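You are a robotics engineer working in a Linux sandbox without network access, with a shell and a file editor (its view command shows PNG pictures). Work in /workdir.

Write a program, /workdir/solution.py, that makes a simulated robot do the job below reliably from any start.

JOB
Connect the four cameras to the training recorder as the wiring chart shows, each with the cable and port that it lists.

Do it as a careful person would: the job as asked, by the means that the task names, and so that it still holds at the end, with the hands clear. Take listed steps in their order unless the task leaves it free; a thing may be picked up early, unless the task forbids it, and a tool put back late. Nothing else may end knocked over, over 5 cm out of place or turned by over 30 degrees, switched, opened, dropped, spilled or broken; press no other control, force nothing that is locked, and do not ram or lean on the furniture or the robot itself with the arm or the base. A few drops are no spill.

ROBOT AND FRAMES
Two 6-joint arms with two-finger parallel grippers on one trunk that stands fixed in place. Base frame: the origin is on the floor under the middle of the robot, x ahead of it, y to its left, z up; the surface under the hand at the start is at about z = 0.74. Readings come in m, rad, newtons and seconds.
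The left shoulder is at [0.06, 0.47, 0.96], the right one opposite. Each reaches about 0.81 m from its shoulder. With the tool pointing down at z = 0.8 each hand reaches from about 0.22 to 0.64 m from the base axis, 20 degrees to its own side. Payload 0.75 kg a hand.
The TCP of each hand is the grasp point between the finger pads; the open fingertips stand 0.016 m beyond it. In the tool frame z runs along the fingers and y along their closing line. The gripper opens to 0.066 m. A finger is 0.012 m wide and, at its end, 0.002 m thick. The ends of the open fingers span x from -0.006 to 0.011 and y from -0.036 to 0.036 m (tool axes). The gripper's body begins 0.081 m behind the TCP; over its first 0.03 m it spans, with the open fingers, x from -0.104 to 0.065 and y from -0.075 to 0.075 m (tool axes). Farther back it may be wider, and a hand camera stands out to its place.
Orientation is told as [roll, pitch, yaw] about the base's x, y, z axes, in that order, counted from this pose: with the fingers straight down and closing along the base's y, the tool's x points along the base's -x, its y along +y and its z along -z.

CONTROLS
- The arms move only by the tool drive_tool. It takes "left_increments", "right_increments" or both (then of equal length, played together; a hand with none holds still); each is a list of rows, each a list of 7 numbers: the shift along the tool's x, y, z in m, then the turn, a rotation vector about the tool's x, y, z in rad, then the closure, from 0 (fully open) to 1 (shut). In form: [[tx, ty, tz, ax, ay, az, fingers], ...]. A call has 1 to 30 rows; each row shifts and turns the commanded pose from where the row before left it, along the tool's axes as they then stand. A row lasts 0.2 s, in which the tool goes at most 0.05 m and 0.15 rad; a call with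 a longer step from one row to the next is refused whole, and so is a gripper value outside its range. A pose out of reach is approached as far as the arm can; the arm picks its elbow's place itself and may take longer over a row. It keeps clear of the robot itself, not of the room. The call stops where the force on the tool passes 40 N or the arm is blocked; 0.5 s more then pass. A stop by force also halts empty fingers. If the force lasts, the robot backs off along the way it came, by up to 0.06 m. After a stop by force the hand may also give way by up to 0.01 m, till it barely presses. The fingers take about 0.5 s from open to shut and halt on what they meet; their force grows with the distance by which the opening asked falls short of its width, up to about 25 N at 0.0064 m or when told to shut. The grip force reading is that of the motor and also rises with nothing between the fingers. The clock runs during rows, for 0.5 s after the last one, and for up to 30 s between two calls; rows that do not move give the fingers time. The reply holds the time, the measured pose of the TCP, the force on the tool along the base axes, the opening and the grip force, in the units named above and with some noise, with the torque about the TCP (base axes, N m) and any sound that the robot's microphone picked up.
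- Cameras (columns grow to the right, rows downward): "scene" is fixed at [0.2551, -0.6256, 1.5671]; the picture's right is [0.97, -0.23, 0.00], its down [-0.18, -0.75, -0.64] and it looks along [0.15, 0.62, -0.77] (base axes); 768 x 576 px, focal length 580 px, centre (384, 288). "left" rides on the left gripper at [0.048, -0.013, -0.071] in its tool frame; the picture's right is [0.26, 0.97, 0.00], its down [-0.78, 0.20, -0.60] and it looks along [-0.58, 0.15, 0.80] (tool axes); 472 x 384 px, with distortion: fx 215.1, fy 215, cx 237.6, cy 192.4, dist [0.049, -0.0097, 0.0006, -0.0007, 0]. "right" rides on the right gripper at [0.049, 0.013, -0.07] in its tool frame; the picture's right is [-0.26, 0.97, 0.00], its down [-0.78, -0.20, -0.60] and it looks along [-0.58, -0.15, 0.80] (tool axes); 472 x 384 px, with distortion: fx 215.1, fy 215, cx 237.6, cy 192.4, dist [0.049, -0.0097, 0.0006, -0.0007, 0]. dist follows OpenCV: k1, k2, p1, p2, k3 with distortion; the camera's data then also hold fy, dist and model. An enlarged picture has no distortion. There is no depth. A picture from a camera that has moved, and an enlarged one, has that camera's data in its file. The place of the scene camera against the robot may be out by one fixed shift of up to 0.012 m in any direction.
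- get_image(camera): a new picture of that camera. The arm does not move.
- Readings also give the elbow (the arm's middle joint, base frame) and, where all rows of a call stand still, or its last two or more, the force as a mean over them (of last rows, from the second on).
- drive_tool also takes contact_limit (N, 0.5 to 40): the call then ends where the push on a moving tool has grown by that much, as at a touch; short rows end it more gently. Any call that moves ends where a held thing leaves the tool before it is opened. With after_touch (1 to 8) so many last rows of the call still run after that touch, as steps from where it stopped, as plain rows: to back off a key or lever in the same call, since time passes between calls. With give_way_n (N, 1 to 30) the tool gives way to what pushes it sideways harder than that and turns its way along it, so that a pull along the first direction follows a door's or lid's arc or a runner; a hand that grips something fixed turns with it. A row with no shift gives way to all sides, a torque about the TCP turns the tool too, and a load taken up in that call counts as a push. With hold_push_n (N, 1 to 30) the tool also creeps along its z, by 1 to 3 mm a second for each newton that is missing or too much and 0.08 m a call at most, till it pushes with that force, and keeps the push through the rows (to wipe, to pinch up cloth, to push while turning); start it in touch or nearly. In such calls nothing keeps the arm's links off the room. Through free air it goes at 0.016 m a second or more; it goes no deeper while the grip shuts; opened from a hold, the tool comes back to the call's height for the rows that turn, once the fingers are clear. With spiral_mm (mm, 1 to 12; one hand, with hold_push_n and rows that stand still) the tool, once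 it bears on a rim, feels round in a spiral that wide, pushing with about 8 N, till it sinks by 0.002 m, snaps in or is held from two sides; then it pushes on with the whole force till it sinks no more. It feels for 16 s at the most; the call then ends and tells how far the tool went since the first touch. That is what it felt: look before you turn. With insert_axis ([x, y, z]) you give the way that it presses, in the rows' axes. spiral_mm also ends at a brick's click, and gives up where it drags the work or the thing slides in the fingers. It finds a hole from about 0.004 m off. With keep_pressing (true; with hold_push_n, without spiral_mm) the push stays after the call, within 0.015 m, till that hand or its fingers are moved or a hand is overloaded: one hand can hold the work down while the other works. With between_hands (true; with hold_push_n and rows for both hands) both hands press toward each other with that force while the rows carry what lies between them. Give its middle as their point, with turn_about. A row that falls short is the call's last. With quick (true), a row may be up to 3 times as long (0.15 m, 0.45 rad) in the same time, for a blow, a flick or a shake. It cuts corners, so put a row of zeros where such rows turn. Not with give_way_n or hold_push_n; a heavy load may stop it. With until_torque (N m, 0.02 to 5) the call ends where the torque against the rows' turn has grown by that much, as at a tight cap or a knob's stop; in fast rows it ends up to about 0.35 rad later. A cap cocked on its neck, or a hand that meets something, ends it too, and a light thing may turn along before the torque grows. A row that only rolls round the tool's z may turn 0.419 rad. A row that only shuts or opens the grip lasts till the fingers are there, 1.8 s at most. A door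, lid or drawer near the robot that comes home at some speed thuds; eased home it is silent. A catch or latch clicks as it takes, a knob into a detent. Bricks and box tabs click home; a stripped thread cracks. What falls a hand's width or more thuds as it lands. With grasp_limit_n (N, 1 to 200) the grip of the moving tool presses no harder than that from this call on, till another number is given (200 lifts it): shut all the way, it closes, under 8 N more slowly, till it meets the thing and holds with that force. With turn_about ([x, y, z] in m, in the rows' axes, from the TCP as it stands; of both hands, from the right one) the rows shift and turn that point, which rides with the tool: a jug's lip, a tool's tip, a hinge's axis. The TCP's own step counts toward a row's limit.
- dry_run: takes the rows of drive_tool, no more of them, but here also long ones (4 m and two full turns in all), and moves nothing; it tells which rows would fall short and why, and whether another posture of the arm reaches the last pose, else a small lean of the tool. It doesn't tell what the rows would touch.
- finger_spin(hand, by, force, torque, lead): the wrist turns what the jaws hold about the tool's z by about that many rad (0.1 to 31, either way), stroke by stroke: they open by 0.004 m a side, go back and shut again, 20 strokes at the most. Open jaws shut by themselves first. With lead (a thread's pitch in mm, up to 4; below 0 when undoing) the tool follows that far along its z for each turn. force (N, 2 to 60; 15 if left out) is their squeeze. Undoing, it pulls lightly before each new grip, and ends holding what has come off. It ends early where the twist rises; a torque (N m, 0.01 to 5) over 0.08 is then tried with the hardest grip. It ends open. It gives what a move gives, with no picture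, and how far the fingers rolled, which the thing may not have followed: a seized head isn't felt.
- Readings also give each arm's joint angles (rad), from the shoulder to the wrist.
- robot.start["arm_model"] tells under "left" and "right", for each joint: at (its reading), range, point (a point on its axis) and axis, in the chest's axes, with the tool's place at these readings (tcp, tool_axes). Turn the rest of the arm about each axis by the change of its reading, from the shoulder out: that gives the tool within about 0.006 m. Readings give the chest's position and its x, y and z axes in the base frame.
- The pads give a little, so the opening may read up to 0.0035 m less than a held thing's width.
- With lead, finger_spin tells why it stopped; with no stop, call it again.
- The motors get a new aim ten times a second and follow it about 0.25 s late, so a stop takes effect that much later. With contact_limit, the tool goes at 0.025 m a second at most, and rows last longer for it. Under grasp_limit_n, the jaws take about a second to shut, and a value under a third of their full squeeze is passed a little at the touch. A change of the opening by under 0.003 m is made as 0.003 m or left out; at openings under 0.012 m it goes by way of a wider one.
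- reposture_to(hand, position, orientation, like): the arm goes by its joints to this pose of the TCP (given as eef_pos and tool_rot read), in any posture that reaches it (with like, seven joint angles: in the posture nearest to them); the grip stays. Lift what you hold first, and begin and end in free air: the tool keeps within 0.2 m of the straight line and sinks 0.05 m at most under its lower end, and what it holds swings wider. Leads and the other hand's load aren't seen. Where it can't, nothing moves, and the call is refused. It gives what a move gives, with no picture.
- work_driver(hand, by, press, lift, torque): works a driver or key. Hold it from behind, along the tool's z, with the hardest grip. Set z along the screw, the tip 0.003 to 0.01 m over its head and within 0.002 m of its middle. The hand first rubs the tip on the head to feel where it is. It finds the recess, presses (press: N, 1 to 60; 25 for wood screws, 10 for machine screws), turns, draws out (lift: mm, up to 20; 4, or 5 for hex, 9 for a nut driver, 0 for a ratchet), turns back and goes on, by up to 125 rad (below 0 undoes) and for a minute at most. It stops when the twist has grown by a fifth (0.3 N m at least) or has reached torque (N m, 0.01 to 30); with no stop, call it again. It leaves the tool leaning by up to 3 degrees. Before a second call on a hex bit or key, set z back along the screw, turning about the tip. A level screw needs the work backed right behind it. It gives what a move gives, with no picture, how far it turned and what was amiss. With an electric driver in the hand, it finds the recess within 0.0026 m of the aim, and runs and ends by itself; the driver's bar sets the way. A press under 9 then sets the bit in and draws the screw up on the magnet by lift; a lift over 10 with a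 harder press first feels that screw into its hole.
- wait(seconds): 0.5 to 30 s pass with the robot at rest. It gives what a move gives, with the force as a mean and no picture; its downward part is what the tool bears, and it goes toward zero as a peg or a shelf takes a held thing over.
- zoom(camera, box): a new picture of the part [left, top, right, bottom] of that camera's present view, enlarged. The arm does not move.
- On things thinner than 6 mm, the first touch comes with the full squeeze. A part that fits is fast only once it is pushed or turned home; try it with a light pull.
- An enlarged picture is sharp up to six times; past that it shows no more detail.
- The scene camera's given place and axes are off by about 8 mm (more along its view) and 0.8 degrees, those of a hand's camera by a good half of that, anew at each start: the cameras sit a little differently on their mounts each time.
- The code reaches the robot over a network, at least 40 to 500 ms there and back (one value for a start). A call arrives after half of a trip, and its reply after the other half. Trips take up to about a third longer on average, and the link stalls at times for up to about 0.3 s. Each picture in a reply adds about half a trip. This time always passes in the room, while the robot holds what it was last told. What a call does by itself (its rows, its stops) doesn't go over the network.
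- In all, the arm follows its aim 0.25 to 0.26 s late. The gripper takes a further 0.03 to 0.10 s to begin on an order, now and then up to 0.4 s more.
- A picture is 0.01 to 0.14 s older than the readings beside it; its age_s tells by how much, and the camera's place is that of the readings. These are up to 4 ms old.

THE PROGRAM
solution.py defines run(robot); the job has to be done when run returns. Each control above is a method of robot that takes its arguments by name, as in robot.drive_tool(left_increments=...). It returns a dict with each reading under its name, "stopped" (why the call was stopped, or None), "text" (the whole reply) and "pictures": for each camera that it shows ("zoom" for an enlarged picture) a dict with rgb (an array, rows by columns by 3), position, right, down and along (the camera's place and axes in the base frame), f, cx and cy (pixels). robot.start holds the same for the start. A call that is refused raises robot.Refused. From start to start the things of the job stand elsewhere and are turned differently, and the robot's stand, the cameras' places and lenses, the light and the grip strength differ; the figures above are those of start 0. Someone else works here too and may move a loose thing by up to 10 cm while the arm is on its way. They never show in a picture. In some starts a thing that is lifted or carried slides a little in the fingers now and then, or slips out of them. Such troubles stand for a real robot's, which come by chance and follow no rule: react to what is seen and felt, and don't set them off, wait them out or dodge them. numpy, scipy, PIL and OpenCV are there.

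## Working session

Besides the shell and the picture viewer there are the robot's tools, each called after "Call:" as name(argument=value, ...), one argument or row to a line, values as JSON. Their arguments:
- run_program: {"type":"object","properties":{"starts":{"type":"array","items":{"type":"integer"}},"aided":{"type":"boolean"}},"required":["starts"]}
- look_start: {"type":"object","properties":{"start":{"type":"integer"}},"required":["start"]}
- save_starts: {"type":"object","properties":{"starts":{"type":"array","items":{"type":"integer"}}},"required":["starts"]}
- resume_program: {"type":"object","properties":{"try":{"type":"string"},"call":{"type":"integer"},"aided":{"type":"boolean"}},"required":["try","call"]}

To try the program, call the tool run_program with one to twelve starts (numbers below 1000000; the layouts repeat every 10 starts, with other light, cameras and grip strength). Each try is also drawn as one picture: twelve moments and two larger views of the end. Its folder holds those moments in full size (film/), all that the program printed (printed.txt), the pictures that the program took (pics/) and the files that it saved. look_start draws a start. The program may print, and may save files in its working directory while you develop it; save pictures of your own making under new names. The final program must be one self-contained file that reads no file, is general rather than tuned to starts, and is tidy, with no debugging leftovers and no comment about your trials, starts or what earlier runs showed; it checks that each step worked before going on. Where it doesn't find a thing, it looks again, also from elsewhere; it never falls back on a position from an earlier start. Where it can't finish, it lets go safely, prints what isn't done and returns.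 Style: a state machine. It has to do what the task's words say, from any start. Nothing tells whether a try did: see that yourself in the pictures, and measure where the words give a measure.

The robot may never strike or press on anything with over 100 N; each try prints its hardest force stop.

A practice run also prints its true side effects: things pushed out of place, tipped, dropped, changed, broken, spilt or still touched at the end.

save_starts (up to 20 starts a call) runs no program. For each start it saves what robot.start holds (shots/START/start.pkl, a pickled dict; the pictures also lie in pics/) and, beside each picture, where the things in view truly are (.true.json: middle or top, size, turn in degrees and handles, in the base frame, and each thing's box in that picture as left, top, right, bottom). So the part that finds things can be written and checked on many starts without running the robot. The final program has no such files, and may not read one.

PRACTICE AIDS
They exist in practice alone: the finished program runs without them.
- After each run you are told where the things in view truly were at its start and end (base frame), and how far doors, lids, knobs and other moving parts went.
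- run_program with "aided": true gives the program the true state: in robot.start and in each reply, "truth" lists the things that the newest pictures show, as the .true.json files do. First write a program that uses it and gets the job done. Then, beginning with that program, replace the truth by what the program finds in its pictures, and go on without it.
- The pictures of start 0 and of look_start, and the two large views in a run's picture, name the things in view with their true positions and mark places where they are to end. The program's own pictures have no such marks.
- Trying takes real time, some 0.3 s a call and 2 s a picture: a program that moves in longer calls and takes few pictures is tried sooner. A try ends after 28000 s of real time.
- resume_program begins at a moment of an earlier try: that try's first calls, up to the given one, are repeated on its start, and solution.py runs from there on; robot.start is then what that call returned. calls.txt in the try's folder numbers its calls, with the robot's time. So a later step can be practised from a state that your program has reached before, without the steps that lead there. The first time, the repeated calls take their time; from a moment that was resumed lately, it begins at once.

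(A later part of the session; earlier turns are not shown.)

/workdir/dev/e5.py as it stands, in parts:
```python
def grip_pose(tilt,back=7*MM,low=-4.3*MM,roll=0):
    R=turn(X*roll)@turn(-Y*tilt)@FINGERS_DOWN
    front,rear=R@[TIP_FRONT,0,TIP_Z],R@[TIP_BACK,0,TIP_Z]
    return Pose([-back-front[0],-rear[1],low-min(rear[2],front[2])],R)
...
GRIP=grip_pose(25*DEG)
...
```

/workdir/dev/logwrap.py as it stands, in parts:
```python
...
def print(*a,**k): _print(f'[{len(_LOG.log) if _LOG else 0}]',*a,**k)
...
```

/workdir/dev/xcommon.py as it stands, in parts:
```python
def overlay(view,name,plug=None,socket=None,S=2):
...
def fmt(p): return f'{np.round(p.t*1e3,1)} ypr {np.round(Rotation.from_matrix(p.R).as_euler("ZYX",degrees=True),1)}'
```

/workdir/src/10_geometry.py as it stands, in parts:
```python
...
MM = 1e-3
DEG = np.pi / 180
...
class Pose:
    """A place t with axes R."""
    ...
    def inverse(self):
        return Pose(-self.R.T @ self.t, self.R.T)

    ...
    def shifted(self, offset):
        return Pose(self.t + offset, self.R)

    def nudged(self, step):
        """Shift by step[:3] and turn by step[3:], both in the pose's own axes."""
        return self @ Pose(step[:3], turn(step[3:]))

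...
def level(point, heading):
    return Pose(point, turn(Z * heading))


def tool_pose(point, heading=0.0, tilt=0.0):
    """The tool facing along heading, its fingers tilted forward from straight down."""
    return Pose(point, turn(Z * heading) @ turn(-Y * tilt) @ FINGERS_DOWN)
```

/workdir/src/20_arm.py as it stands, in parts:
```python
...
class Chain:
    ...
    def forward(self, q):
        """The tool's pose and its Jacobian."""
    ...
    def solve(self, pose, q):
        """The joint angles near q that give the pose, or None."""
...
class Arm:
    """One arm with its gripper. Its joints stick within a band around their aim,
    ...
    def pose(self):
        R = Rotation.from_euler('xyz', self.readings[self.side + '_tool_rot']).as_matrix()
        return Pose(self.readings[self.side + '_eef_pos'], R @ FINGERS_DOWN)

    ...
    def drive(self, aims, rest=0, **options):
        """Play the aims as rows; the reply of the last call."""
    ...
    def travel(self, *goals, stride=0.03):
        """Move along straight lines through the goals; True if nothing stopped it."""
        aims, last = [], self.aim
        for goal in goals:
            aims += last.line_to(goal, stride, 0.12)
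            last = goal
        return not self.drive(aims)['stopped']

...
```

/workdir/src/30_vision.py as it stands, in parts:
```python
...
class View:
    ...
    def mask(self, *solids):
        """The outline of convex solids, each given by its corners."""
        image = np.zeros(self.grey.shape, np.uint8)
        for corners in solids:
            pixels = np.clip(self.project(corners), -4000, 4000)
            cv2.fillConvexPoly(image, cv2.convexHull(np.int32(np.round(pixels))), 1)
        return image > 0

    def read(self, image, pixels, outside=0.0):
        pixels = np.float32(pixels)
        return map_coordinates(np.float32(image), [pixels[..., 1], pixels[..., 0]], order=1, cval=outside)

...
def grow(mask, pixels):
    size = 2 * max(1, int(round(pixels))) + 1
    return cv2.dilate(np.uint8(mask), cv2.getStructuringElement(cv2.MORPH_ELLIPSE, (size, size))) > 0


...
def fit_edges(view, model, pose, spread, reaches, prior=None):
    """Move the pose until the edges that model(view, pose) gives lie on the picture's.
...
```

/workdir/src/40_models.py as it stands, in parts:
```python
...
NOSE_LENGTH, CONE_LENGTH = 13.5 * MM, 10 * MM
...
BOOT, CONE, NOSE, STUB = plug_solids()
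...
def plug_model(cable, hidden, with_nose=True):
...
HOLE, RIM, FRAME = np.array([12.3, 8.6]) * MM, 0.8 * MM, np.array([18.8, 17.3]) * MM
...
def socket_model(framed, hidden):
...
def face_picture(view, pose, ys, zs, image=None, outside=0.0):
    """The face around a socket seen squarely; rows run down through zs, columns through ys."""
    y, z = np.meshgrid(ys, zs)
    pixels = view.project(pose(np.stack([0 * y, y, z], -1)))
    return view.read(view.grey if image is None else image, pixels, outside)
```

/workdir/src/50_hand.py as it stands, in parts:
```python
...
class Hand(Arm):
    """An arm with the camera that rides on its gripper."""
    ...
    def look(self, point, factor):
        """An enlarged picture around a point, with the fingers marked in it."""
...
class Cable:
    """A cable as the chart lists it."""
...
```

```bash
cd /workdir; cat dev/build.sh dev/xcommon.py dev/logwrap.py dev/e5.py dev/mont.py; cat runs/007*/printed.txt 2>/dev/null | head -100; ls runs/007*
```

```text
#!/bin/bash
# usage: build.sh extra-files...
cd /workdir; cat src/[1-5]*.py dev/xcommon.py "$@" dev/logwrap.py > solution.py; python3 -m py_compile solution.py
def overlay(view,name,plug=None,socket=None,S=2):
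    im=cv2.resize(np.uint8(np.clip(view.rgb,0,255)),None,fx=S,fy=S,interpolation=cv2.INTER_CUBIC)
    px=lambda P:np.int32(((view.project(P)+0.5)*S-0.5)*16)
    if plug is not None:
        for s in(BOOT,CONE,NOSE): cv2.polylines(im,[cv2.convexHull(px(plug(s)))],True,(0,0,255),1,cv2.LINE_AA,4)
    if socket is not None:
        for sz in(HOLE,HOLE+2*RIM): cv2.polylines(im,[px(socket(np.array([l[0] for l in rectangle(sz)])))],True,(255,0,0),1,cv2.LINE_AA,4)
    cs,_=cv2.findContours(cv2.resize(np.uint8(view.fingers),None,fx=S,fy=S,interpolation=cv2.INTER_NEAREST),cv2.RETR_LIST,cv2.CHAIN_APPROX_NONE); cv2.drawContours(im,cs,-1,(0,200,200),1)
    cv2.imwrite(name+'.jpg',im[::-1,::-1,::-1])
def fmt(p): return f'{np.round(p.t*1e3,1)} ypr {np.round(Rotation.from_matrix(p.R).as_euler("ZYX",degrees=True),1)}'


# ---- development wrapper
import pickle as _pk, time as _tm
np.set_printoptions(precision=3,suppress=True,linewidth=200)
class _Log:
    def __init__(s,r): s.r=r; s.start=r.start; s.Refused=r.Refused; s.log=[]
    def __getattr__(s,n):
        f=getattr(s.r,n)
        def g(**k):
            try: o=f(**k)
            except s.Refused as e:
                s.log.append((n,'refused',k,str(e))); raise
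            q={a:b for a,b in o.items() if a!='pictures'}
            q['pictures']={c:{**p,'rgb':cv2.imencode('.png',p['rgb'])[1].tobytes()} for c,p in o.get('pictures',{}).items()}
            s.log.append((n,'',k,q))
            if o.get('stopped') and 'contact_limit' not in k: print('   [stopped]',o['stopped'])
            return o
        return g
_run=run
_print=print
_LOG=None
def print(*a,**k): _print(f'[{len(_LOG.log) if _LOG else 0}]',*a,**k)
def run(robot):
    global _LOG
    _LOG=r=_Log(robot)
    try: _run(r)
    finally: _pk.dump((robot.start,r.log),open('log.pkl','wb'))
def grip_pose(tilt,back=7*MM,low=-4.3*MM,roll=0):
    R=turn(X*roll)@turn(-Y*tilt)@FINGERS_DOWN
    front,rear=R@[TIP_FRONT,0,TIP_Z],R@[TIP_BACK,0,TIP_Z]
    return Pose([-back-front[0],-rear[1],low-min(rear[2],front[2])],R)
def lying(h,cable,guess,name,shift=0.02,span=20):
    v=h.look(guess(-X*0.01),2.6)
    ev=plug_evidence(v,cable,v.fingers)
    sc,p=max((match_plug(v,ev,guess.nudged([0,0,0,0,0,a*DEG]),shift) for a in range(-span,span+1,5)),key=lambda x:x[0])
    p=Pose(v.hit(v.project(p.t),guess.t,Z),p.R)
    f=fit_edges(v,plug_model(cable,v.fingers),p,[.01]*3+[.05,.05,.2],(10,7,5,3,2,2))
    print('lying',round(sc,2),f.count,round(f.share,2),fmt(f.pose)); overlay(v,name,f.pose)
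    return f.pose
def held(h,cable,inhand,name,v=None):
    v=v or h.look((h.pose@inhand)(-X*0.008),4)
    p=v.tool@inhand
    f=fit_edges(v,plug_model(cable,v.near_finger),p,[.003]*3+[.08,.15,.08],(14,10,7,5,3,2,2))
    r=v.tool.inverse@f.pose
    print('held',f.count,round(f.share,2),'vs nominal',fmt(GRIP@r),'w',h.width,h.readings[h.side+'_grip_force']); overlay(v,name,f.pose)
    return r
def sock(h,guess,framed,name,hidden=None,v=None,reaches=(14,10,7,5,3,2),search=0):
    v=v or h.look(guess.t,4)
    hid=v.fingers if hidden is None else v.fingers|hidden
    if search:
        ys=np.arange(search+.012,-search-.012,-.00025); im=face_picture(v,guess,ys,ys,outside=100)
        y,z=np.meshgrid(ys,ys); T=np.where((abs(y)<HOLE[0]/2)&(abs(z)<HOLE[1]/2),0,np.where((abs(y)<FRAME[0]/2)&(abs(z)<FRAME[1]/2)|(not framed),1,0)).astype(np.float32)
        k=np.where(abs(ys)<.012)[0]; T=T[k[0]:k[-1]+1,k[0]:k[-1]+1]
        _,s,_,b=cv2.minMaxLoc(cv2.matchTemplate(im,T,cv2.TM_CCOEFF_NORMED)); guess=guess@Pose([0,ys[b[0]]-ys[k[0]],ys[b[1]]-ys[k[0]]])
    f=fit_edges(v,socket_model(framed,hid),guess,[.005]*3+[.03]*3,reaches)
    print('socket',f.count,round(f.share,2),fmt(f.pose)); overlay(v,name,None,f.pose)
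    return f.pose
GRIP=grip_pose(25*DEG)
def rep(h,tag):
    r=h.readings; print(tag,'F',r[h.side+'_ft_force'],r.get(h.side+'_mean force'),'M',r[h.side+'_moment'],'lead',h.lead*1e3,'w',h.width)
def run(robot):
    rd=dict(robot.start); L,R=Hand(robot,'left',rd),Hand(robot,'right',rd); h=L
    R.travel(tool_pose([.3,-.45,1.08]))
    h.travel(tool_pose([.33,.12,.9],0,-10*DEG))
    h.measure_band(); print('band',h.band*1e3,h.centre*1e3)
    print(h.calibrate(),h.offset*1e3,h.white)
    cable=Cable(25*DEG,13*DEG)
    p=level([.391,.099,LYING_Z],-91*DEG)
    h.open_to(.034)
    h.travel((p@GRIP).shifted(Z*.07)); h.place((p@GRIP).shifted(Z*.03),1*MM)
    p=lying(h,cable,p,'a1')
    print(h.place((p@GRIP).shifted(Z*.012)),fmt(((p@GRIP).shifted(Z*.012)).inverse@h.pose))
    p=lying(h,cable,p,'a2',.005,5)
    print(h.place(p@GRIP),fmt((p@GRIP).inverse@h.pose)); rep(h,'down')
    p=lying(h,cable,p,'a3',.003,0)
    h.open_to(0); h.drive([],rest=2); rep(h,'shut')
    ih=held(h,cable,GRIP.inverse,'a4')
    h.glide(h.pose.shifted(Z*.05)); ih=held(h,cable,ih,'a5')
    S=level([.452,.006,.78],-2*DEG)
    h.travel((S@Pose([-.06,.02,.045])@ih.inverse)); h.drive([],rest=2)
    ih=held(h,cable,ih,'a6')
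    S=sock(h,S,True,'a7',search=.012)
    for k,gap in enumerate((.025,.012,.006,.002)):
        goal=S@Pose([-gap-NOSE_LENGTH,0,0])@ih.inverse
        ok=h.place(goal,.3*MM); print(ok,'goal err',fmt(goal.inverse@h.pose)); rep(h,'')
        v=h.look((h.pose@ih)(X*.002),3.6)
        ih=held(h,cable,ih,f'b{k}p',v)
        S=sock(h,S,True,f'b{k}s',grow(v.mask((v.tool@ih)(NOSE),(v.tool@ih)(BOOT)),3),v,(8,5,3,2))
        print('   tip in socket',fmt(S.inverse@v.tool@ih@Pose(X*NOSE_LENGTH)))
    for k,dep in enumerate((.001,.004,.007,.010,.013,.016,.020,.025)):
        goal=S@Pose([dep-NOSE_LENGTH,0,0])@ih.inverse
        h.glide(goal,extra=1e-9); rep(h,f'dep {dep}'); print('   reading',fmt(S.inverse@h.pose@ih@Pose(X*NOSE_LENGTH)), [l for l in h.readings['text'].split('\n') if 'sound' in l or 'heard' in l or 'click' in l])
        v=h.look((h.pose@ih)(X*.002),3.6); overlay(v,f'c{k}')
    print(h.readings['text'])
    h.glide(h.pose); h.open_to(.024); v=h.look(S.t,3); overlay(v,'d0')
    h.travel(h.aim@Pose(-Z*.05)); v=h.look(S.t,3); overlay(v,'d1')
import sys,numpy as np
from PIL import Image,ImageDraw
def mont(ims,out,cols=3,scale=1.0,labels=None):
    ims=[Image.fromarray(np.ascontiguousarray(i)) if isinstance(i,np.ndarray) else i for i in ims]
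    ims=[i.convert('RGB').resize((int(i.width*scale),int(i.height*scale)),Image.LANCZOS) for i in ims]
    w=max(i.width for i in ims);h=max(i.height for i in ims)
    M=Image.new('RGB',(w*cols,h*((len(ims)+cols-1)//cols)))
    for k,i in enumerate(ims):
        M.paste(i,(w*(k%cols),h*(k//cols)))
        if labels: ImageDraw.Draw(M).text((w*(k%cols)+3,h*(k//cols)+3),str(labels[k]),fill=(255,255,0))
    M.save(out)
if __name__=='__main__':
    out,cols,scale,rot=sys.argv[1:5]
    fs=sys.argv[5:]
    mont([Image.open(f).rotate(int(rot)) for f in fs],out,int(cols),float(scale),[f.split('/')[-1] for f in fs])
[8] band [ 8.26  37.035  8.879  2.578  6.427  7.609] [-0.553 -2.012 -3.142 -0.429 -1.853 -0.091]
[9] True [-0.799 -0.192  3.129] [1.005 1.008 0.987]
[14] lying 0.93 153 0.98 [391.8  96.9 747.3] ypr [-91.9  -0.7   2. ]
[19] True [ 0.4  0.9 -0.8] ypr [-0.3 -0.1 -0. ]
[20] lying 0.94 156 1.0 [391.3  97.8 747. ] ypr [-91.8  -0.3   1.9]
[25] False [ 1.4  0.1 -0.9] ypr [-0.2 -0.2 -0. ]
[25] down F [-0.2, -0.4, -7.4] [-8.26, 10.9, -1.51] M [-0.07, -0.3, 0.22] lead [ -0.542 -22.152  -8.911 -11.398   6.01   16.584] w 0.0339
[26] lying 0.97 148 1.0 [390.7  97.7 747.3] ypr [-91.9  -0.3   1.7]
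[28] shut F [0.5, 0.1, -0.2] [0.57, -0.86, -0.3] M [-0.09, -0.22, 0.12] lead [ -0.309 -21.031  -2.57    7.414   1.143  -8.922] w 0.0129
[29] held 170 1.0 vs nominal [ 0.9 -0.  -0.6] ypr [-0.3  0.1  0.3] w 0.0129 24.9
[31] held 166 0.98 vs nominal [ 1.3  0.  -0.8] ypr [-0.3  0.   0.1] w 0.0129 25.5
[34] held 150 0.88 vs nominal [ 1.1 -0.1 -0.7] ypr [-0.7  0.   0.3] w 0.0129 24.7
[35] socket 30 0.97 [452.7   4.8 783.2] ypr [-1.8 -0.2 -0.5]
[40] False goal err [1.  0.8 1.5] ypr [ 0.4 -0.  -0.1]
[40]  F [8.1, -15.6, -5.5] [-5.96, 13.16, 0.93] M [0.27, 0.16, 0.18] lead [ -1.612 -28.301   2.595   4.875  -5.928  -6.824] w 0.0129
[41] held 147 1.0 vs nominal [ 1.1 -0.  -0.8] ypr [-0.5  0.   0.2] w 0.0129 24.6
[41] socket 27 0.28 [454.3   4.7 783.2] ypr [-1.8 -0.3 -0.9]
[41]    tip in socket [-26.7   0.7  -1.3] ypr [-0.1  0.1  0.6]
[46] False goal err [ 2.4  0.8 -0.3] ypr [ 0.1  0.2 -0.2]
[46]  F [4.7, -6.8, -5.9] [-5.96, 13.16, 0.93] M [-0.28, -0.13, -0.2] lead [  2.631 -30.673   0.359   1.77   -0.036   2.806] w 0.0129
[47] held 145 0.98 vs nominal [ 1.1 -0.  -0.8] ypr [-0.5 -0.   0.2] w 0.0129 24.8
[47] socket 27 0.38 [455.8   5.3 783.3] ypr [-2.  -0.3 -0.9]
[47]    tip in socket [-15.5   0.1  -0.4] ypr [0.2 0.2 0.2]
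[52] False goal err [-1.2  0.6  0.3] ypr [ 0.  -0.   0.1]
[52]  F [7.0, -14.1, -5.7] [-5.96, 13.16, 0.93] M [0.07, 0.05, 0.09] lead [ -1.533 -35.228  11.175  -6.925 -10.092   2.806] w 0.0129
[53] held 122 0.82 vs nominal [ 1.  -0.  -0.7] ypr [-0.4  0.   0.2] w 0.0129 25.0
[53] socket 13 0.2 [455.7   5.6 783.3] ypr [-2.  -0.3 -0.9]
[53]    tip in socket [-4.8  0.1  0.4] ypr [0. 0. 0.]
[58] False goal err [ 1.2 -1.3  0.3] ypr [-0.3 -0.1  0.1]
[58]  F [7.5, -11.4, -5.8] [-5.96, 13.16, 0.93] M [0.07, -0.03, 0.03] lead [  3.791 -31.78    3.607   1.639  -3.09   -1.32 ] w 0.0129
[59] held 120 0.81 vs nominal [ 1.  -0.  -0.7] ypr [-0.4  0.   0.2] w 0.0129 24.7
[59] socket 21 0.26 [455.8   5.5 783.3] ypr [-2.  -0.3 -1. ]
[59]    tip in socket [-3.  -1.2 -0.5] ypr [ 0.3 -0.1 -0.3]
[60] dep 0.001 F [-8.4, 12.5, 1.6] [-5.96, 13.16, 0.93] M [-0.15, 0.02, -0.03] lead [ 1.511  9.443 -6.773 -1.049  3.508  1.664] w 0.0129
[60]    reading [3.1 1.7 1.6] ypr [-0.1  0.1 -0. ] []
[62] dep 0.004 F [-8.6, 15.9, 2.3] [-5.96, 13.16, 0.93] M [-0.3, -0.09, -0.14] lead [ 4.975  9.803 -8.222 -0.229  1.015  2.47 ] w 0.0129
[62]    reading [4.  0.9 1.5] ypr [-0.   0.1  0.1] []
[64] dep 0.007 F [-11.3, 16.0, 3.7] [-5.96, 13.16, 0.93] M [-0.21, -0.17, -0.1] lead [-2.694  9.823 -9.162  0.089  4.393 -1.754] w 0.0129
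[64]    reading [7.  0.5 1.2] ypr [-0.2  0.1 -0. ] []
[66] dep 0.01 F [-14.3, 16.9, 2.6] [-5.96, 13.16, 0.93] M [-0.2, -0.16, -0.08] lead [ -7.235  11.605 -13.347  -5.008   2.273  -3.438] w 0.0129
[66]    reading [ 6.9 -0.2  0.5] ypr [-0.3  0.4  0.1] []
[68] dep 0.013 F [-14.5, 16.7, 3.3] [-5.96, 13.16, 0.93] M [-0.21, -0.14, -0.07] lead [-10.924  10.078  -9.655 -12.324  -5.476   2.741] w 0.0129
[68]    reading [ 7.1 -1.4 -0.1] ypr [-0.4  0.8  0.3] []
[70] dep 0.016 F [-17.2, 16.3, 4.5] [-5.96, 13.16, 0.93] M [-0.21, 0.04, -0.07] lead [-14.939   5.221  -3.931 -21.942 -11.873   4.333] w 0.0129
[70]    reading [ 7.4 -4.3 -2. ] ypr [-0.1  1.2 -0.2] []
[72] dep 0.02 F [-21.3, 18.8, 5.1] [-5.96, 13.16, 0.93] M [0.02, -0.08, 0.08] lead [-21.991   9.342 -14.459 -20.279  -7.907  -7.448] w 0.0129
[72]    reading [ 7.3 -5.9 -2.7] ypr [-0.5  1.2 -0.2] []
[74] dep 0.025 F [-26.7, 21.3, 5.9] [-5.96, 13.16, 0.93] M [-0.16, -0.13, -0.01] lead [-29.814   6.044  -9.047 -23.426 -16.44   -5.036] w 0.0129
[74]    reading [ 7.7 -7.4 -3.9] ypr [-0.6  1.6  0.4] []
[75] time_s: 82.5
left_eef_pos: [0.4335, -0.0008, 0.7946]
left_tool_rot: [-0.014, -0.414, -0.033]
left_ft_force: [-26.7, 21.3, 5.9]
left_moment: [-0.16, -0.13, -0.01]
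left_width: 0.0129
left_grip_force: 25.2
left_joint angles: [1.007, 0.915, 0.0, 1.061, -0.408, 0.953, 1.173]
left_elbow: [0.2059, 0.2379, 1.0961]
right_eef_pos: [0.301, -0.4502, 1.0798]
right_tool_rot: [0.012, 0.004, -0.002]
right_ft_force: [1.4, 0.1, 0.2]
right_moment: [-0.06, -0.02, -0.02]
right_width: 0.066
right_grip_force: 0.1
right_joint angles: [0.072, -0.384, 0.0, 1.89, 0.012, 1.637, 0.073]
right_elbow: [0.0031, -0.474, 1.261]
left joints allow a turn about the tool's z of: [4.189, -1.745]
chest position: [-0.0004, 0.0002, 0.9601]
chest axes: [[1.0, 0.0, 0.0004], [0.0, 1.0, -0.0001], [-0.0004, 0.0001, 1.0]]
a1.jpg
a2.jpg
a3.jpg
a4.jpg
a5.jpg
a6.jpg
a7.jpg
b0p.jpg
b0s.jpg
b1p.jpg
b1s.jpg
b2p.jpg
b2s.jpg
b3p.jpg
b3s.jpg
c0.jpg
c1.jpg
c2.jpg
c3.jpg
c4.jpg
c5.jpg
c6.jpg
c7.jpg
calls.txt
d0.jpg
d1.jpg
film
film.png
log.pkl
pics
printed.txt
solution.py
```

```bash
cd /workdir; python3 dev/mont.py /tmp/m.png 3 0.55 0 runs/007_start0/{a7,b0s,b1s,b2s,c1,d1}.jpg
```

```text
(no output)
```

View /tmp/m.png

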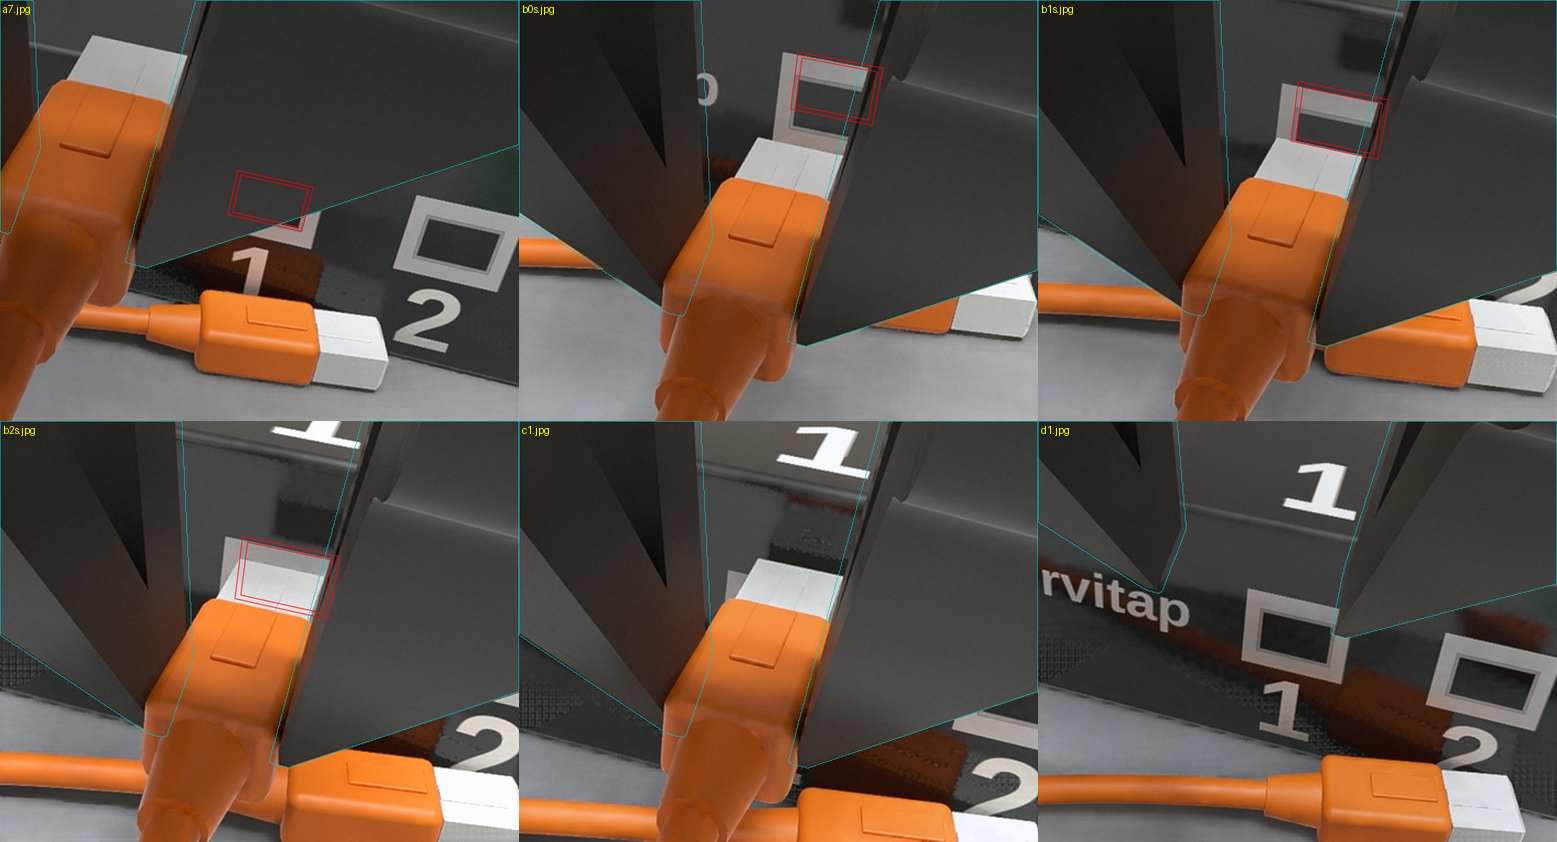

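View /workdir/start0/pics/000_scene.png

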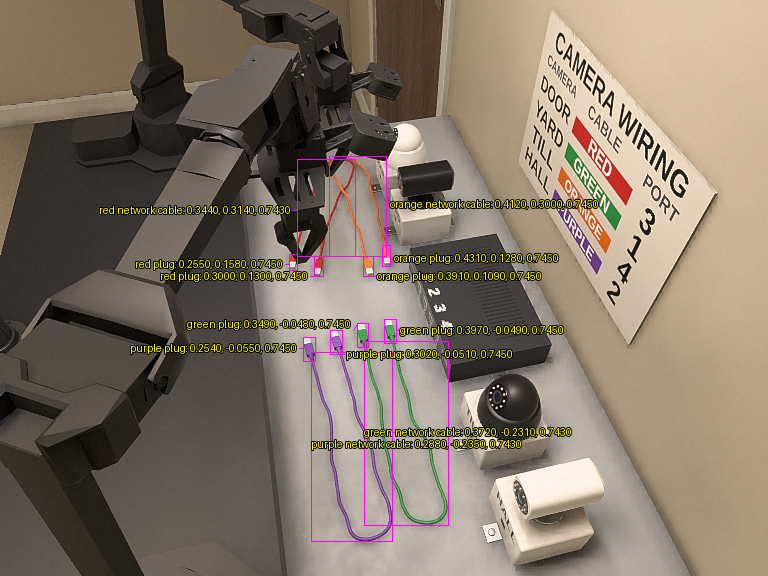

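```bash
cd /workdir; cat > dev/lib.py <<'E'
import pickle,glob,sys,os,json
import numpy as np,cv2
np.set_printoptions(precision=1,suppress=True,linewidth=220)
src=''.join(open(f).read() for f in sorted(glob.glob('/workdir/src/*.py')))
exec(compile(src,'src','exec'),globals())
exec(open('/workdir/dev/xcommon.py').read(),globals())
sys.path.insert(0,'/workdir/dev')
from mont import mont
def load(run):
    d=glob.glob(f'/workdir/runs/{run}*')[0]
    return pickle.load(open(d+'/log.pkl','rb'))
def pic(reply,cam='zoom'):
    p=dict(reply['pictures'][cam])
    if isinstance(p['rgb'],bytes): p['rgb']=cv2.imdecode(np.frombuffer(p['rgb'],np.uint8),1)
    return p
E
cat > dev/a10.py <<'E'
from lib import *
start,log=load(sys.argv[1]); side=sys.argv[2]; a,b=map(int,sys.argv[3:5])
rd=dict(start); h=Arm(None,side,rd); aim=h.aim; q0=h.joints; a0=q0
for i,(n,tag,k,r) in enumerate(log):
    if tag: continue
    rd.update(r)
    rows=k.get(side+'_increments',[])
    for row in rows: aim=aim.nudged(np.array(row[:6]))
    q=h.joints; qa=h.chain.solve(aim,q)
    if a<=i+1<=b: print(f'{i+1:3d} {n[:5]} {len(rows):2d} t{r.get("time_s",0):5.1f} daim',' '.join(f'{x:7.1f}' for x in (qa-a0)*1e3),'| dq',' '.join(f'{x:7.1f}' for x in (q-q0)*1e3),'| lead',' '.join(f'{x:6.1f}' for x in (qa-q)*1e3))
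    q0,a0=q,qa
E
cd dev; python3 a10.py 007 left 3 61; head -20 ../runs/007*/calls.txt
```

```text
  3 drive  1 t  5.3 daim    32.7    35.4   -49.4    23.6    41.2    37.3 | dq    25.9    32.1   -25.1    27.1    22.3    25.3 | lead    4.1   17.9  -14.9    2.9    7.7    4.7
  4 drive  1 t  6.1 daim     0.0     0.0    -0.0     0.0     0.0     0.0 | dq     0.9     3.7    -4.4     2.9     5.1     2.3 | lead    3.2   14.2  -10.5    0.1    2.7    2.4
  5 drive  3 t  7.5 daim   -60.0  -100.0    80.0   -60.0   -60.0   -60.0 | dq   -51.7   -63.4    63.3   -58.2   -49.3   -53.0 | lead   -5.1  -22.4    6.2   -1.7   -8.0   -4.6
  6 drive  1 t  8.4 daim     0.0     0.0     0.0    -0.0    -0.0     0.0 | dq    -0.4    -1.9     4.9     0.0    -2.9    -0.7 | lead   -4.7  -20.5    1.3   -1.7   -5.1   -3.9
  7 drive  3 t  9.8 daim    60.0   100.0   -80.0    60.0    60.0    60.0 | dq    50.9    61.2   -68.9    56.2    51.4    49.8 | lead    4.4   18.2   -9.8    2.1    3.5    6.3
  8 drive  1 t 10.6 daim     0.0     0.0    -0.0    -0.0     0.0     0.0 | dq     0.8     1.7    -2.3     1.2     2.2     2.6 | lead    3.6   16.5   -7.6    0.9    1.4    3.7
  9 zoom  0 t  0.0 daim     0.0     0.0     0.0     0.0     0.0     0.0 | dq     0.0     0.0     0.0     0.0     0.0     0.0 | lead    3.6   16.5   -7.6    0.9    1.4    3.7
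 10 drive  3 t 12.4 daim     0.0     0.0    -0.0    -0.0     0.0     0.0 | dq     2.2     0.9    -1.9    -0.4     1.4     2.4 | lead    1.4   15.6   -5.7    1.3   -0.0    1.3
 11 drive 15 t 16.1 daim  -203.2     6.3   310.7   383.8  -667.1 -2140.8 | dq  -198.0     9.9   297.4   381.3  -663.1 -2132.7 | lead   -3.9   12.0    7.6    3.8   -4.1   -6.9
 12 drive  5 t 17.7 daim    -4.7   102.7    14.4    71.8   -88.3   -93.2 | dq    -5.3   103.0    16.0    77.4   -88.3  -101.3 | lead   -3.2   11.8    6.0   -1.8   -4.1    1.2
 13 drive  3 t 19.0 daim     9.7   -41.8     4.7    -5.3     7.4    12.7 | dq     2.3    -2.1     0.7    -3.7     4.3     8.3 | lead    4.1  -27.9   10.0   -3.4   -0.9    5.6
 14 zoom  0 t  0.0 daim     0.0     0.0     0.0     0.0     0.0     0.0 | dq     0.0     0.0     0.0     0.0     0.0     0.0 | lead    4.1  -27.9   10.0   -3.4   -0.9    5.6
 15 drive  3 t 20.5 daim     5.0    66.7    21.4    64.0   -79.0  -101.2 | dq     4.8    23.9    27.3    64.9   -75.2   -97.2 | lead    4.2   15.0    4.1   -4.3   -4.7    1.6
 16 drive  3 t 21.8 daim     0.1     5.8   -14.7    -6.1     9.0    11.2 | dq     2.0     6.0    -1.3    -6.5    -0.3     6.5 | lead    2.4   14.9   -9.3   -3.9    4.6    6.3
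 17 drive  3 t 23.1 daim   -10.1    -0.2    -4.5     5.6     2.9   -10.5 | dq    -5.1     2.4   -10.0    -7.9    12.0     2.7 | lead   -2.6   12.3   -3.8    9.6   -4.5   -6.9
 18 drive  3 t 24.3 daim    11.5   -39.6    14.3    13.5   -15.5   -13.2 | dq     6.0    -2.2     3.7    24.1   -14.8   -19.7 | lead    3.0  -25.1    6.9   -1.0   -5.2   -0.5
 19 drive  3 t 25.6 daim   -11.0    -0.4     1.8   -15.8    12.1    21.7 | dq    -5.6    -1.4     1.9   -10.3     6.9    15.0 | lead   -2.4  -24.1    6.7   -6.4   -0.0    6.1
 20 zoom  0 t  0.0 daim     0.0     0.0     0.0     0.0     0.0     0.0 | dq     0.0     0.0     0.0     0.0     0.0     0.0 | lead   -2.4  -24.1    6.7   -6.4   -0.0    6.1
 21 drive  3 t 27.1 daim    12.2    66.6   -11.4    14.4   -25.7   -27.2 | dq     5.0    26.9    -0.3    18.9   -21.4   -28.7 | lead    4.9   15.6   -4.5  -10.8   -4.3    7.6
 22 drive  3 t 28.4 daim    -9.3     2.6    -2.3    -9.6     8.5    16.7 | dq    -2.0     6.0    -5.9   -16.6     8.4    16.7 | lead   -2.4   12.2   -0.9   -3.7   -4.2    7.6
 23 drive  3 t 29.7 daim     9.3   -40.4    12.5    12.2   -12.7   -15.2 | dq     3.4    -4.0     0.7    -4.2    -1.7     3.2 | lead    3.6  -24.2   10.9   12.7  -15.2  -10.9
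 24 drive  3 t 31.0 daim   -10.6    37.7     2.9    16.5    -4.6   -18.4 | dq    -2.2     1.3     7.4    26.3   -17.5   -27.2 | lead   -4.8   12.1    6.4    2.9   -2.2   -2.2
 25 drive  3 t 32.2 daim    -0.1   -37.7   -13.4   -15.0    19.4    23.9 | dq    -4.5    -3.5     1.9    -0.7    11.2     5.2 | lead   -0.5  -22.2   -8.9  -11.4    6.0   16.6
 26 zoom  0 t  0.0 daim     0.0     0.0     0.0     0.0     0.0     0.0 | dq     0.0     0.0     0.0     0.0     0.0     0.0 | lead   -0.5  -22.2   -8.9  -11.4    6.0   16.6
 27 drive  3 t 34.4 daim    -0.0     0.0    -0.0    -0.0     0.0     0.0 | dq    -0.9    -0.1    -6.6   -17.5     6.5    23.5 | lead    0.3  -22.1   -2.3    6.1   -0.5   -6.9
 28 drive  2 t 35.4 daim     0.0     0.0    -0.0    -0.0     0.0     0.0 | dq     0.6    -1.0     0.2    -1.3    -1.6     2.0 | lead   -0.3  -21.0   -2.6    7.4    1.1   -8.9
 29 zoom  0 t  0.0 daim     0.0     0.0     0.0     0.0     0.0     0.0 | dq     0.0     0.0     0.0     0.0     0.0     0.0 | lead   -0.3  -21.0   -2.6    7.4    1.1   -8.9
 30 drive  8 t 38.0 daim    -0.0  -116.4   -19.3  -126.9   101.6   154.2 | dq    -0.1  -111.1   -11.1  -112.4    94.3   139.4 | lead   -0.2  -26.3  -10.8   -7.0    8.4    5.9
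 31 zoom  0 t  0.0 daim     0.0     0.0     0.0     0.0     0.0     0.0 | dq     0.0     0.0     0.0     0.0     0.0     0.0 | lead   -0.2  -26.3  -10.8   -7.0    8.4    5.9
 32 drive 13 t 41.5 daim   399.0   161.9  -357.2 -1043.3   284.4  2649.4 | dq   395.9   121.9  -353.7 -1055.8   286.0  2653.8 | lead    2.9   13.7  -14.3    5.5    6.7    1.6
 33 drive  2 t 42.6 daim     0.0     0.0    -0.0    -0.0     0.0     0.0 | dq     0.5     2.7    -5.0     0.6     2.7     0.1 | lead    2.4   11.0   -9.3    4.8    4.1    1.5
 34 zoom  0 t  0.0 daim     0.0     0.0     0.0     0.0     0.0     0.0 | dq     0.0     0.0     0.0     0.0     0.0     0.0 | lead    2.4   11.0   -9.3    4.8    4.1    1.5
 35 zoom  0 t  0.0 daim     0.0     0.0     0.0     0.0     0.0     0.0 | dq     0.0     0.0     0.0     0.0     0.0     0.0 | lead    2.4   11.0   -9.3    4.8    4.1    1.5
 36 drive  5 t 44.8 daim   -17.4   174.2  -166.5    -7.3   -17.4     1.9 | dq   -14.1   173.5  -160.8    -5.7   -12.2     4.5 | lead   -1.0   11.6  -15.0    3.2   -1.2   -1.1
 37 drive  3 t 46.1 daim    -0.4     0.9    -4.2    10.2    -3.2     0.6 | dq     0.4    -0.8     0.0     2.1    -5.2     0.5 | lead   -1.7   13.3  -19.2   11.3    0.8   -1.0
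 38 drive  3 t 47.4 daim    -0.8     1.7    -4.2     5.5     8.4     0.0 | dq    -0.9     3.9   -13.8    10.2     8.3    -0.8 | lead   -1.6   11.1   -9.7    6.7    1.0   -0.2
 39 drive  3 t 48.6 daim     0.1   -39.2    18.4    -7.3   -12.7     0.8 | dq     0.1    -1.0     1.9    -2.5    -2.4     3.7 | lead   -1.5  -27.1    6.9    1.9   -9.4   -3.1
 40 drive  3 t 49.9 daim     0.1    -1.2     7.7    -2.2    -3.9   -10.5 | dq     0.1     0.0    12.0    -5.2    -7.4    -6.7 | lead   -1.6  -28.3    2.6    4.9   -5.9   -6.8
 41 zoom  0 t  0.0 daim     0.0     0.0     0.0     0.0     0.0     0.0 | dq     0.0     0.0     0.0     0.0     0.0     0.0 | lead   -1.6  -28.3    2.6    4.9   -5.9   -6.8
 42 drive  3 t 51.5 daim   -24.8    56.5   -53.7    17.5     9.7   -34.6 | dq   -19.9    21.4   -47.6    11.9     6.6   -34.9 | lead   -6.5    6.8   -3.5   10.5   -2.9   -6.5
 43 drive  3 t 52.8 daim    -4.8   -39.0    11.7     3.0    -9.8     7.9 | dq    -7.9     0.3     4.3     9.4    -5.3    -3.0 | lead   -3.4  -32.6    3.9    4.2   -7.3    4.5
 44 drive  3 t 54.0 daim    11.3    -2.3   -10.4    -8.9     8.4    11.0 | dq     6.9    -2.4    -1.1    -8.9     4.2    19.4 | lead    1.0  -32.4   -5.4    4.1   -3.2   -4.0
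 45 drive  3 t 55.3 daim   -12.1     0.1    -0.4     5.1    -8.7   -23.7 | dq    -8.3     0.3    -2.8     4.3    -8.4   -24.7 | lead   -2.7  -32.6   -3.0    4.9   -3.5   -2.9
 46 drive  3 t 56.6 daim    12.8    -0.2    11.3    -4.3    12.6    16.2 | dq     7.4    -2.1     8.0    -1.2     9.1    10.5 | lead    2.6  -30.7    0.4    1.8   -0.0    2.8
 47 zoom  0 t  0.0 daim     0.0     0.0     0.0     0.0     0.0     0.0 | dq     0.0     0.0     0.0     0.0     0.0     0.0 | lead    2.6  -30.7    0.4    1.8   -0.0    2.8
 48 drive  3 t 58.1 daim   -23.9    50.4   -37.8     9.4     2.4   -33.3 | dq   -17.8     9.0   -26.6     8.5     0.7   -24.0 | lead   -3.4   10.7  -10.9    2.8    1.7   -6.5
 49 drive  3 t 59.4 daim    10.5     4.3    -2.3    -4.2     1.7    -1.7 | dq     3.4     2.2    -0.4    -3.6    -0.6    -2.2 | lead    3.6   12.8  -12.8    2.1    4.0   -6.0
 50 drive  3 t 60.7 daim    -9.5     2.1    -2.0     4.6     2.3     8.1 | dq    -2.6     8.8   -13.3     3.2     9.7    -1.4 | lead   -3.3    6.1   -1.5    3.5   -3.3    3.6
 51 drive  3 t 61.9 daim     9.6   -43.7    20.2    -3.8   -13.8     9.5 | dq     2.3    -1.9     7.5     3.3    -5.0     5.7 | lead    4.0  -35.6   11.3   -3.7  -12.1    7.4
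 52 drive  3 t 63.2 daim    -9.2    -4.7     3.9    -7.1    -2.3   -11.4 | dq    -3.6    -5.1     4.0    -3.9    -4.3    -6.8 | lead   -1.5  -35.2   11.2   -6.9  -10.1    2.8
 53 zoom  0 t  0.0 daim     0.0     0.0     0.0     0.0     0.0     0.0 | dq     0.0     0.0     0.0     0.0     0.0     0.0 | lead   -1.5  -35.2   11.2   -6.9  -10.1    2.8
 54 drive  3 t 64.8 daim    -4.2    42.4   -18.3     4.4     6.7    -5.8 | dq    -2.4    -0.1    -7.8    -3.4     3.1    -5.7 | lead   -3.3    7.3    0.7    0.9   -6.4    2.7
 55 drive  3 t 66.1 daim    -1.8     5.5    -1.6     7.8    -9.2    -0.1 | dq    -3.9     1.9     1.8     6.1   -11.4    -1.4 | lead   -1.2   11.0   -2.7    2.5   -4.2    4.1
 56 drive  3 t 67.3 daim    10.4     3.7   -12.3    -3.5    15.1     9.0 | dq     4.9     6.4    -6.4    -1.2     5.5     6.1 | lead    4.3    8.2   -8.6    0.2    5.3    7.0
 57 drive  3 t 68.6 daim   -11.0   -39.8    11.9     0.3     3.1   -12.3 | dq    -5.0    -1.3    -0.4     0.6     8.3    -6.4 | lead   -1.7  -30.2    3.7   -0.1    0.1    1.0
 58 drive  3 t 69.8 daim    10.5    -1.4     3.4    -0.3   -11.6     9.3 | dq     5.1     0.2     3.4    -2.1    -8.4    11.6 | lead    3.8  -31.8    3.6    1.6   -3.1   -1.3
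 59 zoom  0 t  0.0 daim     0.0     0.0     0.0     0.0     0.0     0.0 | dq     0.0     0.0     0.0     0.0     0.0     0.0 | lead    3.8  -31.8    3.6    1.6   -3.1   -1.3
 60 drive  3 t 71.4 daim   -15.6    41.9   -21.6     6.9    13.3   -25.9 | dq   -13.3     0.6   -11.2     9.6     6.7   -28.8 | lead    1.5    9.4   -6.8   -1.0    3.5    1.7
 61 zoom  0 t  0.0 daim     0.0     0.0     0.0     0.0     0.0     0.0 | dq     0.0     0.0     0.0     0.0     0.0     0.0 | lead    1.5    9.4   -6.8   -1.0    3.5    1.7
1 2.9 s drive_tool
2 4.4 s drive_tool
3 5.3 s drive_tool
4 6.1 s drive_tool
5 7.5 s drive_tool
6 8.4 s drive_tool
7 9.8 s drive_tool
8 10.6 s drive_tool
9 10.8 s zoom
10 12.4 s drive_tool
11 16.1 s drive_tool
12 17.7 s drive_tool
13 19.0 s drive_tool
14 19.1 s zoom
15 20.5 s drive_tool
16 21.8 s drive_tool
17 23.1 s drive_tool
18 24.3 s drive_tool
19 25.6 s drive_tool
20 25.8 s zoom
```

```bash
cd /workdir; cat >> src/40_models.py <<'E'
def masked_match(image, seen, template):
    """Normalised correlation over the seen pixels alone, and the share of the template that they cover."""
    def total(a, b):
        return cv2.matchTemplate(np.float32(a), np.float32(b), cv2.TM_CCORR).astype(float)

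    image, ones = (image - image[seen].mean()) * seen if seen.any() else image * 0, np.ones_like(template)
    count = np.maximum(total(seen, ones), 1)
    a, b = total(image, ones), total(seen, template)
    spread = (total(image ** 2, ones) - a ** 2 / count + 4 * count) * (total(seen, template ** 2) - b ** 2 / count)
    match = (total(image, template) - a * b / count) / np.sqrt(np.maximum(spread, 1e-3))
    return match, count / template.size


def match_socket(view, pose, framed, hidden, shift):
    """Slide a socket's pattern over its face by up to shift (m): the best score and the pose there."""
    pitch = 0.3 * MM
    half, slide = int(12 * MM / pitch), int(shift / pitch)
    marks = np.arange(half + slide, -half - slide - 1, -1) * pitch
    y, z = np.abs(np.meshgrid(*[np.arange(-half, half + 1) * pitch] * 2))

    def within(size):
        return (y < size[0] / 2) & (z < size[1] / 2)

    template = (within(FRAME) | (not framed)) - 0.5 * within(HOLE + 2 * RIM) - 0.5 * within(HOLE)
    match, cover = masked_match(face_picture(view, pose, marks, marks),
                                face_picture(view, pose, marks, marks, hidden, 1) < 0.01, template)
    score = match * np.minimum(cover / 0.4, 1)
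    row, column = np.unravel_index(score.argmax(), score.shape)
    return score.max(), pose @ Pose([0, (slide - column) * pitch, (slide - row) * pitch])


E
cat > dev/a11.py <<'E'
from lib import *
start,log=load('007'); rd=dict(start)
class RB: start=start
h=Hand(RB,'left',rd); h.offset=np.array([-0.799,-0.192,3.129])*MM
exec(open('e5.py').read().split('def lying')[0]); GRIP=grip_pose(25*DEG)
cable=Cable(25*DEG,13*DEG); ih=GRIP.inverse
S=level([.452,.006,.78],-2*DEG)
for i,(n,tag,k,r) in enumerate(log):
    rd.update({a:b for a,b in r.items()})
    if n=='zoom' and i+1 in(41,47,53,59):
        RB.zoom=lambda **k:{'pictures':{'zoom':pic(r)}}
        h.robot=RB; v=h.look(S.t,3)
        f=fit_edges(v,plug_model(cable,v.near_finger),v.tool@ih,[.003]*3+[.08,.15,.08],(14,10,7,5,3,2,2)); ih=v.tool.inverse@f.pose
        hid=v.fingers|grow(v.mask(f.pose(NOSE),f.pose(BOOT)),3)
        sc,p=match_socket(v,S,True,hid,.012)
        g=fit_edges(v,socket_model(True,hid),p,[.005]*3+[.01]*3,(6,4,3,2))
        print(i+1,round(sc,2),fmt(p),g.count,round(g.share,2),fmt(g.pose),'tip',fmt(g.pose.inverse@f.pose@Pose(X*NOSE_LENGTH)))
        overlay(v,f'/tmp/o{i+1}',f.pose,g.pose)
E
cd dev; python3 a11.py; python3 mont.py /tmp/m.png 2 0.8 0 /tmp/o41.jpg /tmp/o47.jpg
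```

```text
41 0.95 [451.9   4.2 780.3] ypr [-2.  0.  0.] 78 1.0 [456.4   4.9 778.4] ypr [-1.9 -0.1 -0.6] tip [-28.8   0.3   3.5] ypr [-0.   0.   0.3]
47 0.8 [452.    4.8 780.6] ypr [-2.  0.  0.] 57 1.0 [457.2   5.5 778.3] ypr [-1.8 -0.1 -0.4] tip [-16.9  -0.1   4.5] ypr [ 0.1  0.  -0.3]
53 0.49 [452.    5.7 781.2] ypr [-2.  0.  0.] 34 1.0 [452.    4.9 780.9] ypr [-1.9 -0.  -0.4] tip [-1.1  0.9  2.8] ypr [-0.1 -0.2 -0.6]
59 0.57 [452.    4.8 781.2] ypr [-2.  0.  0.] 41 1.0 [451.9   4.7 781. ] ypr [-1.8 -0.  -0.5] tip [ 0.8 -0.3  1.8] ypr [ 0.1 -0.3 -0.8]
```

View /tmp/m.png

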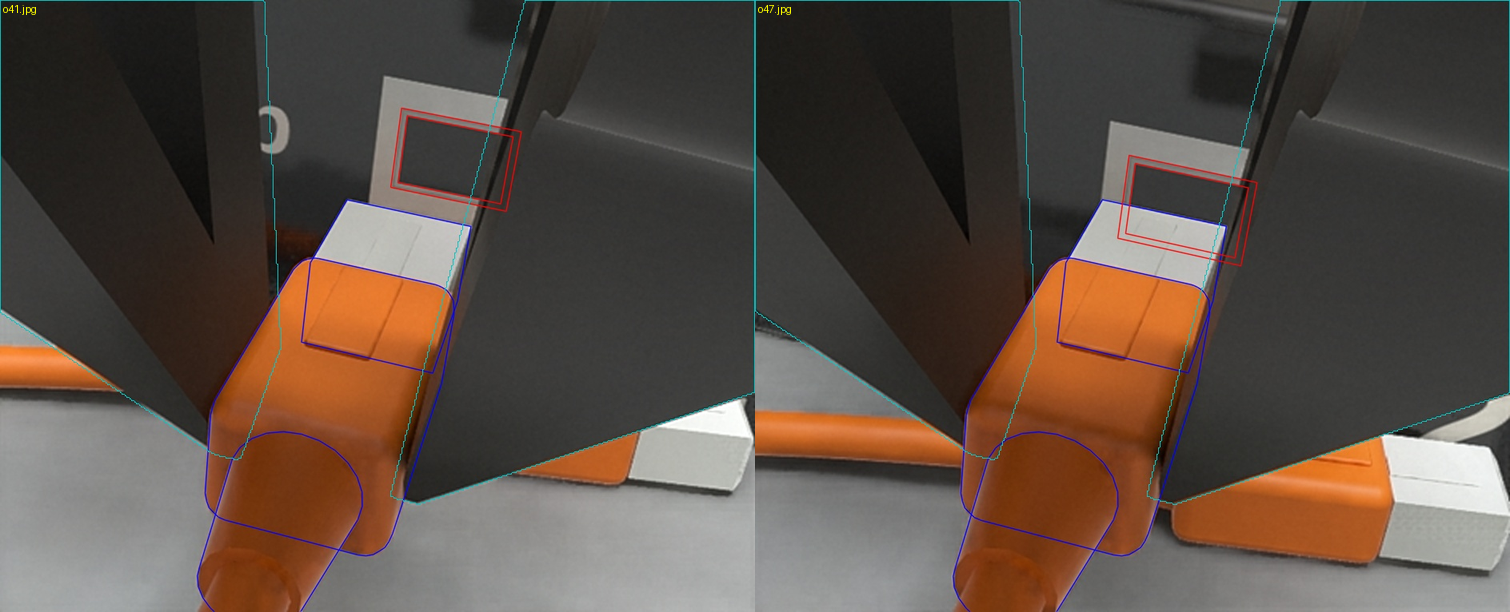

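```bash
cd /workdir; cat > dev/e6.py <<'E'
def run(robot):
    rd=dict(robot.start); L,R=Hand(robot,'left',rd),Hand(robot,'right',rd); h=L
    R.travel(tool_pose([.3,-.45,1.08]))
    h.travel(tool_pose([.40,.0,.83],0,25*DEG))
    print('creep')
    for s in (.5,.5,.5,.5,1,1,1,1,2,2,4,4,8,8): rd.update(robot.wait(seconds=s))
    qa=h.chain.solve(h.aim,h.joints)
    for j in range(6):
        print('joint',j)
        st=.005 if j==1 else .003
        for way,n in ((1,8),(-1,16),(1,8)):
            for _ in range(n):
                qa[j]+=way*st; h.drive([h.chain.forward(qa)[0]],rest=1)
    for ax,name in ((X,'x'),(Y,'y'),(Z,'z')):
        print('axis',name)
        for way,n in ((1,20),(-1,20)):
            for _ in range(n): h.drive([h.aim.shifted(ax*way*MM)],rest=1)
    try: print(open('/workdir/dev/build.sh').read()[:20])
    except Exception as e: print(repr(e))
    import os; print(os.getcwd(),__name__)
E
dev/build.sh dev/e6.py
```

```text
(no output)
```

Call:
run_program(
  starts=[0],
)

```text
start 0: the program ran to its end; ended at 383 s after 328 calls; force stops 0; side effects: none; picture: runs/008_start0/film.png
truly, at the start (base frame, m): red network cable middle [0.344, 0.314, 0.743]; red plug middle [0.255, 0.158, 0.745], turned 163.0 degrees; red plug middle [0.3, 0.13, 0.745], turned 163.0 degrees; green network cable middle [0.372, -0.231, 0.743]; green plug middle [0.349, -0.048, 0.745], turned -2.0 degrees; green plug middle [0.397, -0.049, 0.745], turned -2.0 degrees; orange network cable middle [0.412, 0.3, 0.745]; orange plug middle [0.391, 0.109, 0.745], turned 179.0 degrees; orange plug middle [0.431, 0.128, 0.745], turned 174.0 degrees; purple network cable middle [0.288, -0.235, 0.743]; purple plug middle [0.254, -0.055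, 0.745], turned 4.0 degrees; purple plug middle [0.302, -0.051, 0.745], turned 4.0 degrees
truly, at the end (base frame, m): red network cable middle [0.344, 0.314, 0.743]; red plug middle [0.255, 0.158, 0.745], turned 163.0 degrees; red plug middle [0.3, 0.13, 0.745], turned 163.0 degrees; green network cable middle [0.372, -0.231, 0.743]; green plug middle [0.349, -0.048, 0.745], turned -2.0 degrees; green plug middle [0.397, -0.049, 0.745], turned -2.0 degrees; orange network cable middle [0.412, 0.3, 0.745]; orange plug middle [0.391, 0.109, 0.745], turned 179.0 degrees; orange plug middle [0.431, 0.128, 0.745], turned 174.0 degrees; purple network cable middle [0.288, -0.235, 0.743]; purple plug middle [0.302, -0.051, 0.745], turned 4.0 degrees; teal t-shirt middle [0.321, -0.786, 0.786], its own corners (two of the hem, then the upper outer ends) [[0.364, -0.688, 0.742], [0.345, -0.72, 0.741], [0.281, -0.69, 0.771], [0.296, -0.69, 0.744]], the middle of its top edge [0.3, -0.845, 0.819], 12% lying open
[2] creep
[16] joint 0
[48] joint 1
[80] joint 2
[112] joint 3
[144] joint 4
[176] joint 5
[208] axis x
[248] axis y
[288] axis z
[328] #!/bin/bash
# usage:
[328] /workdir/runs/008_start0 <run_path>
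```

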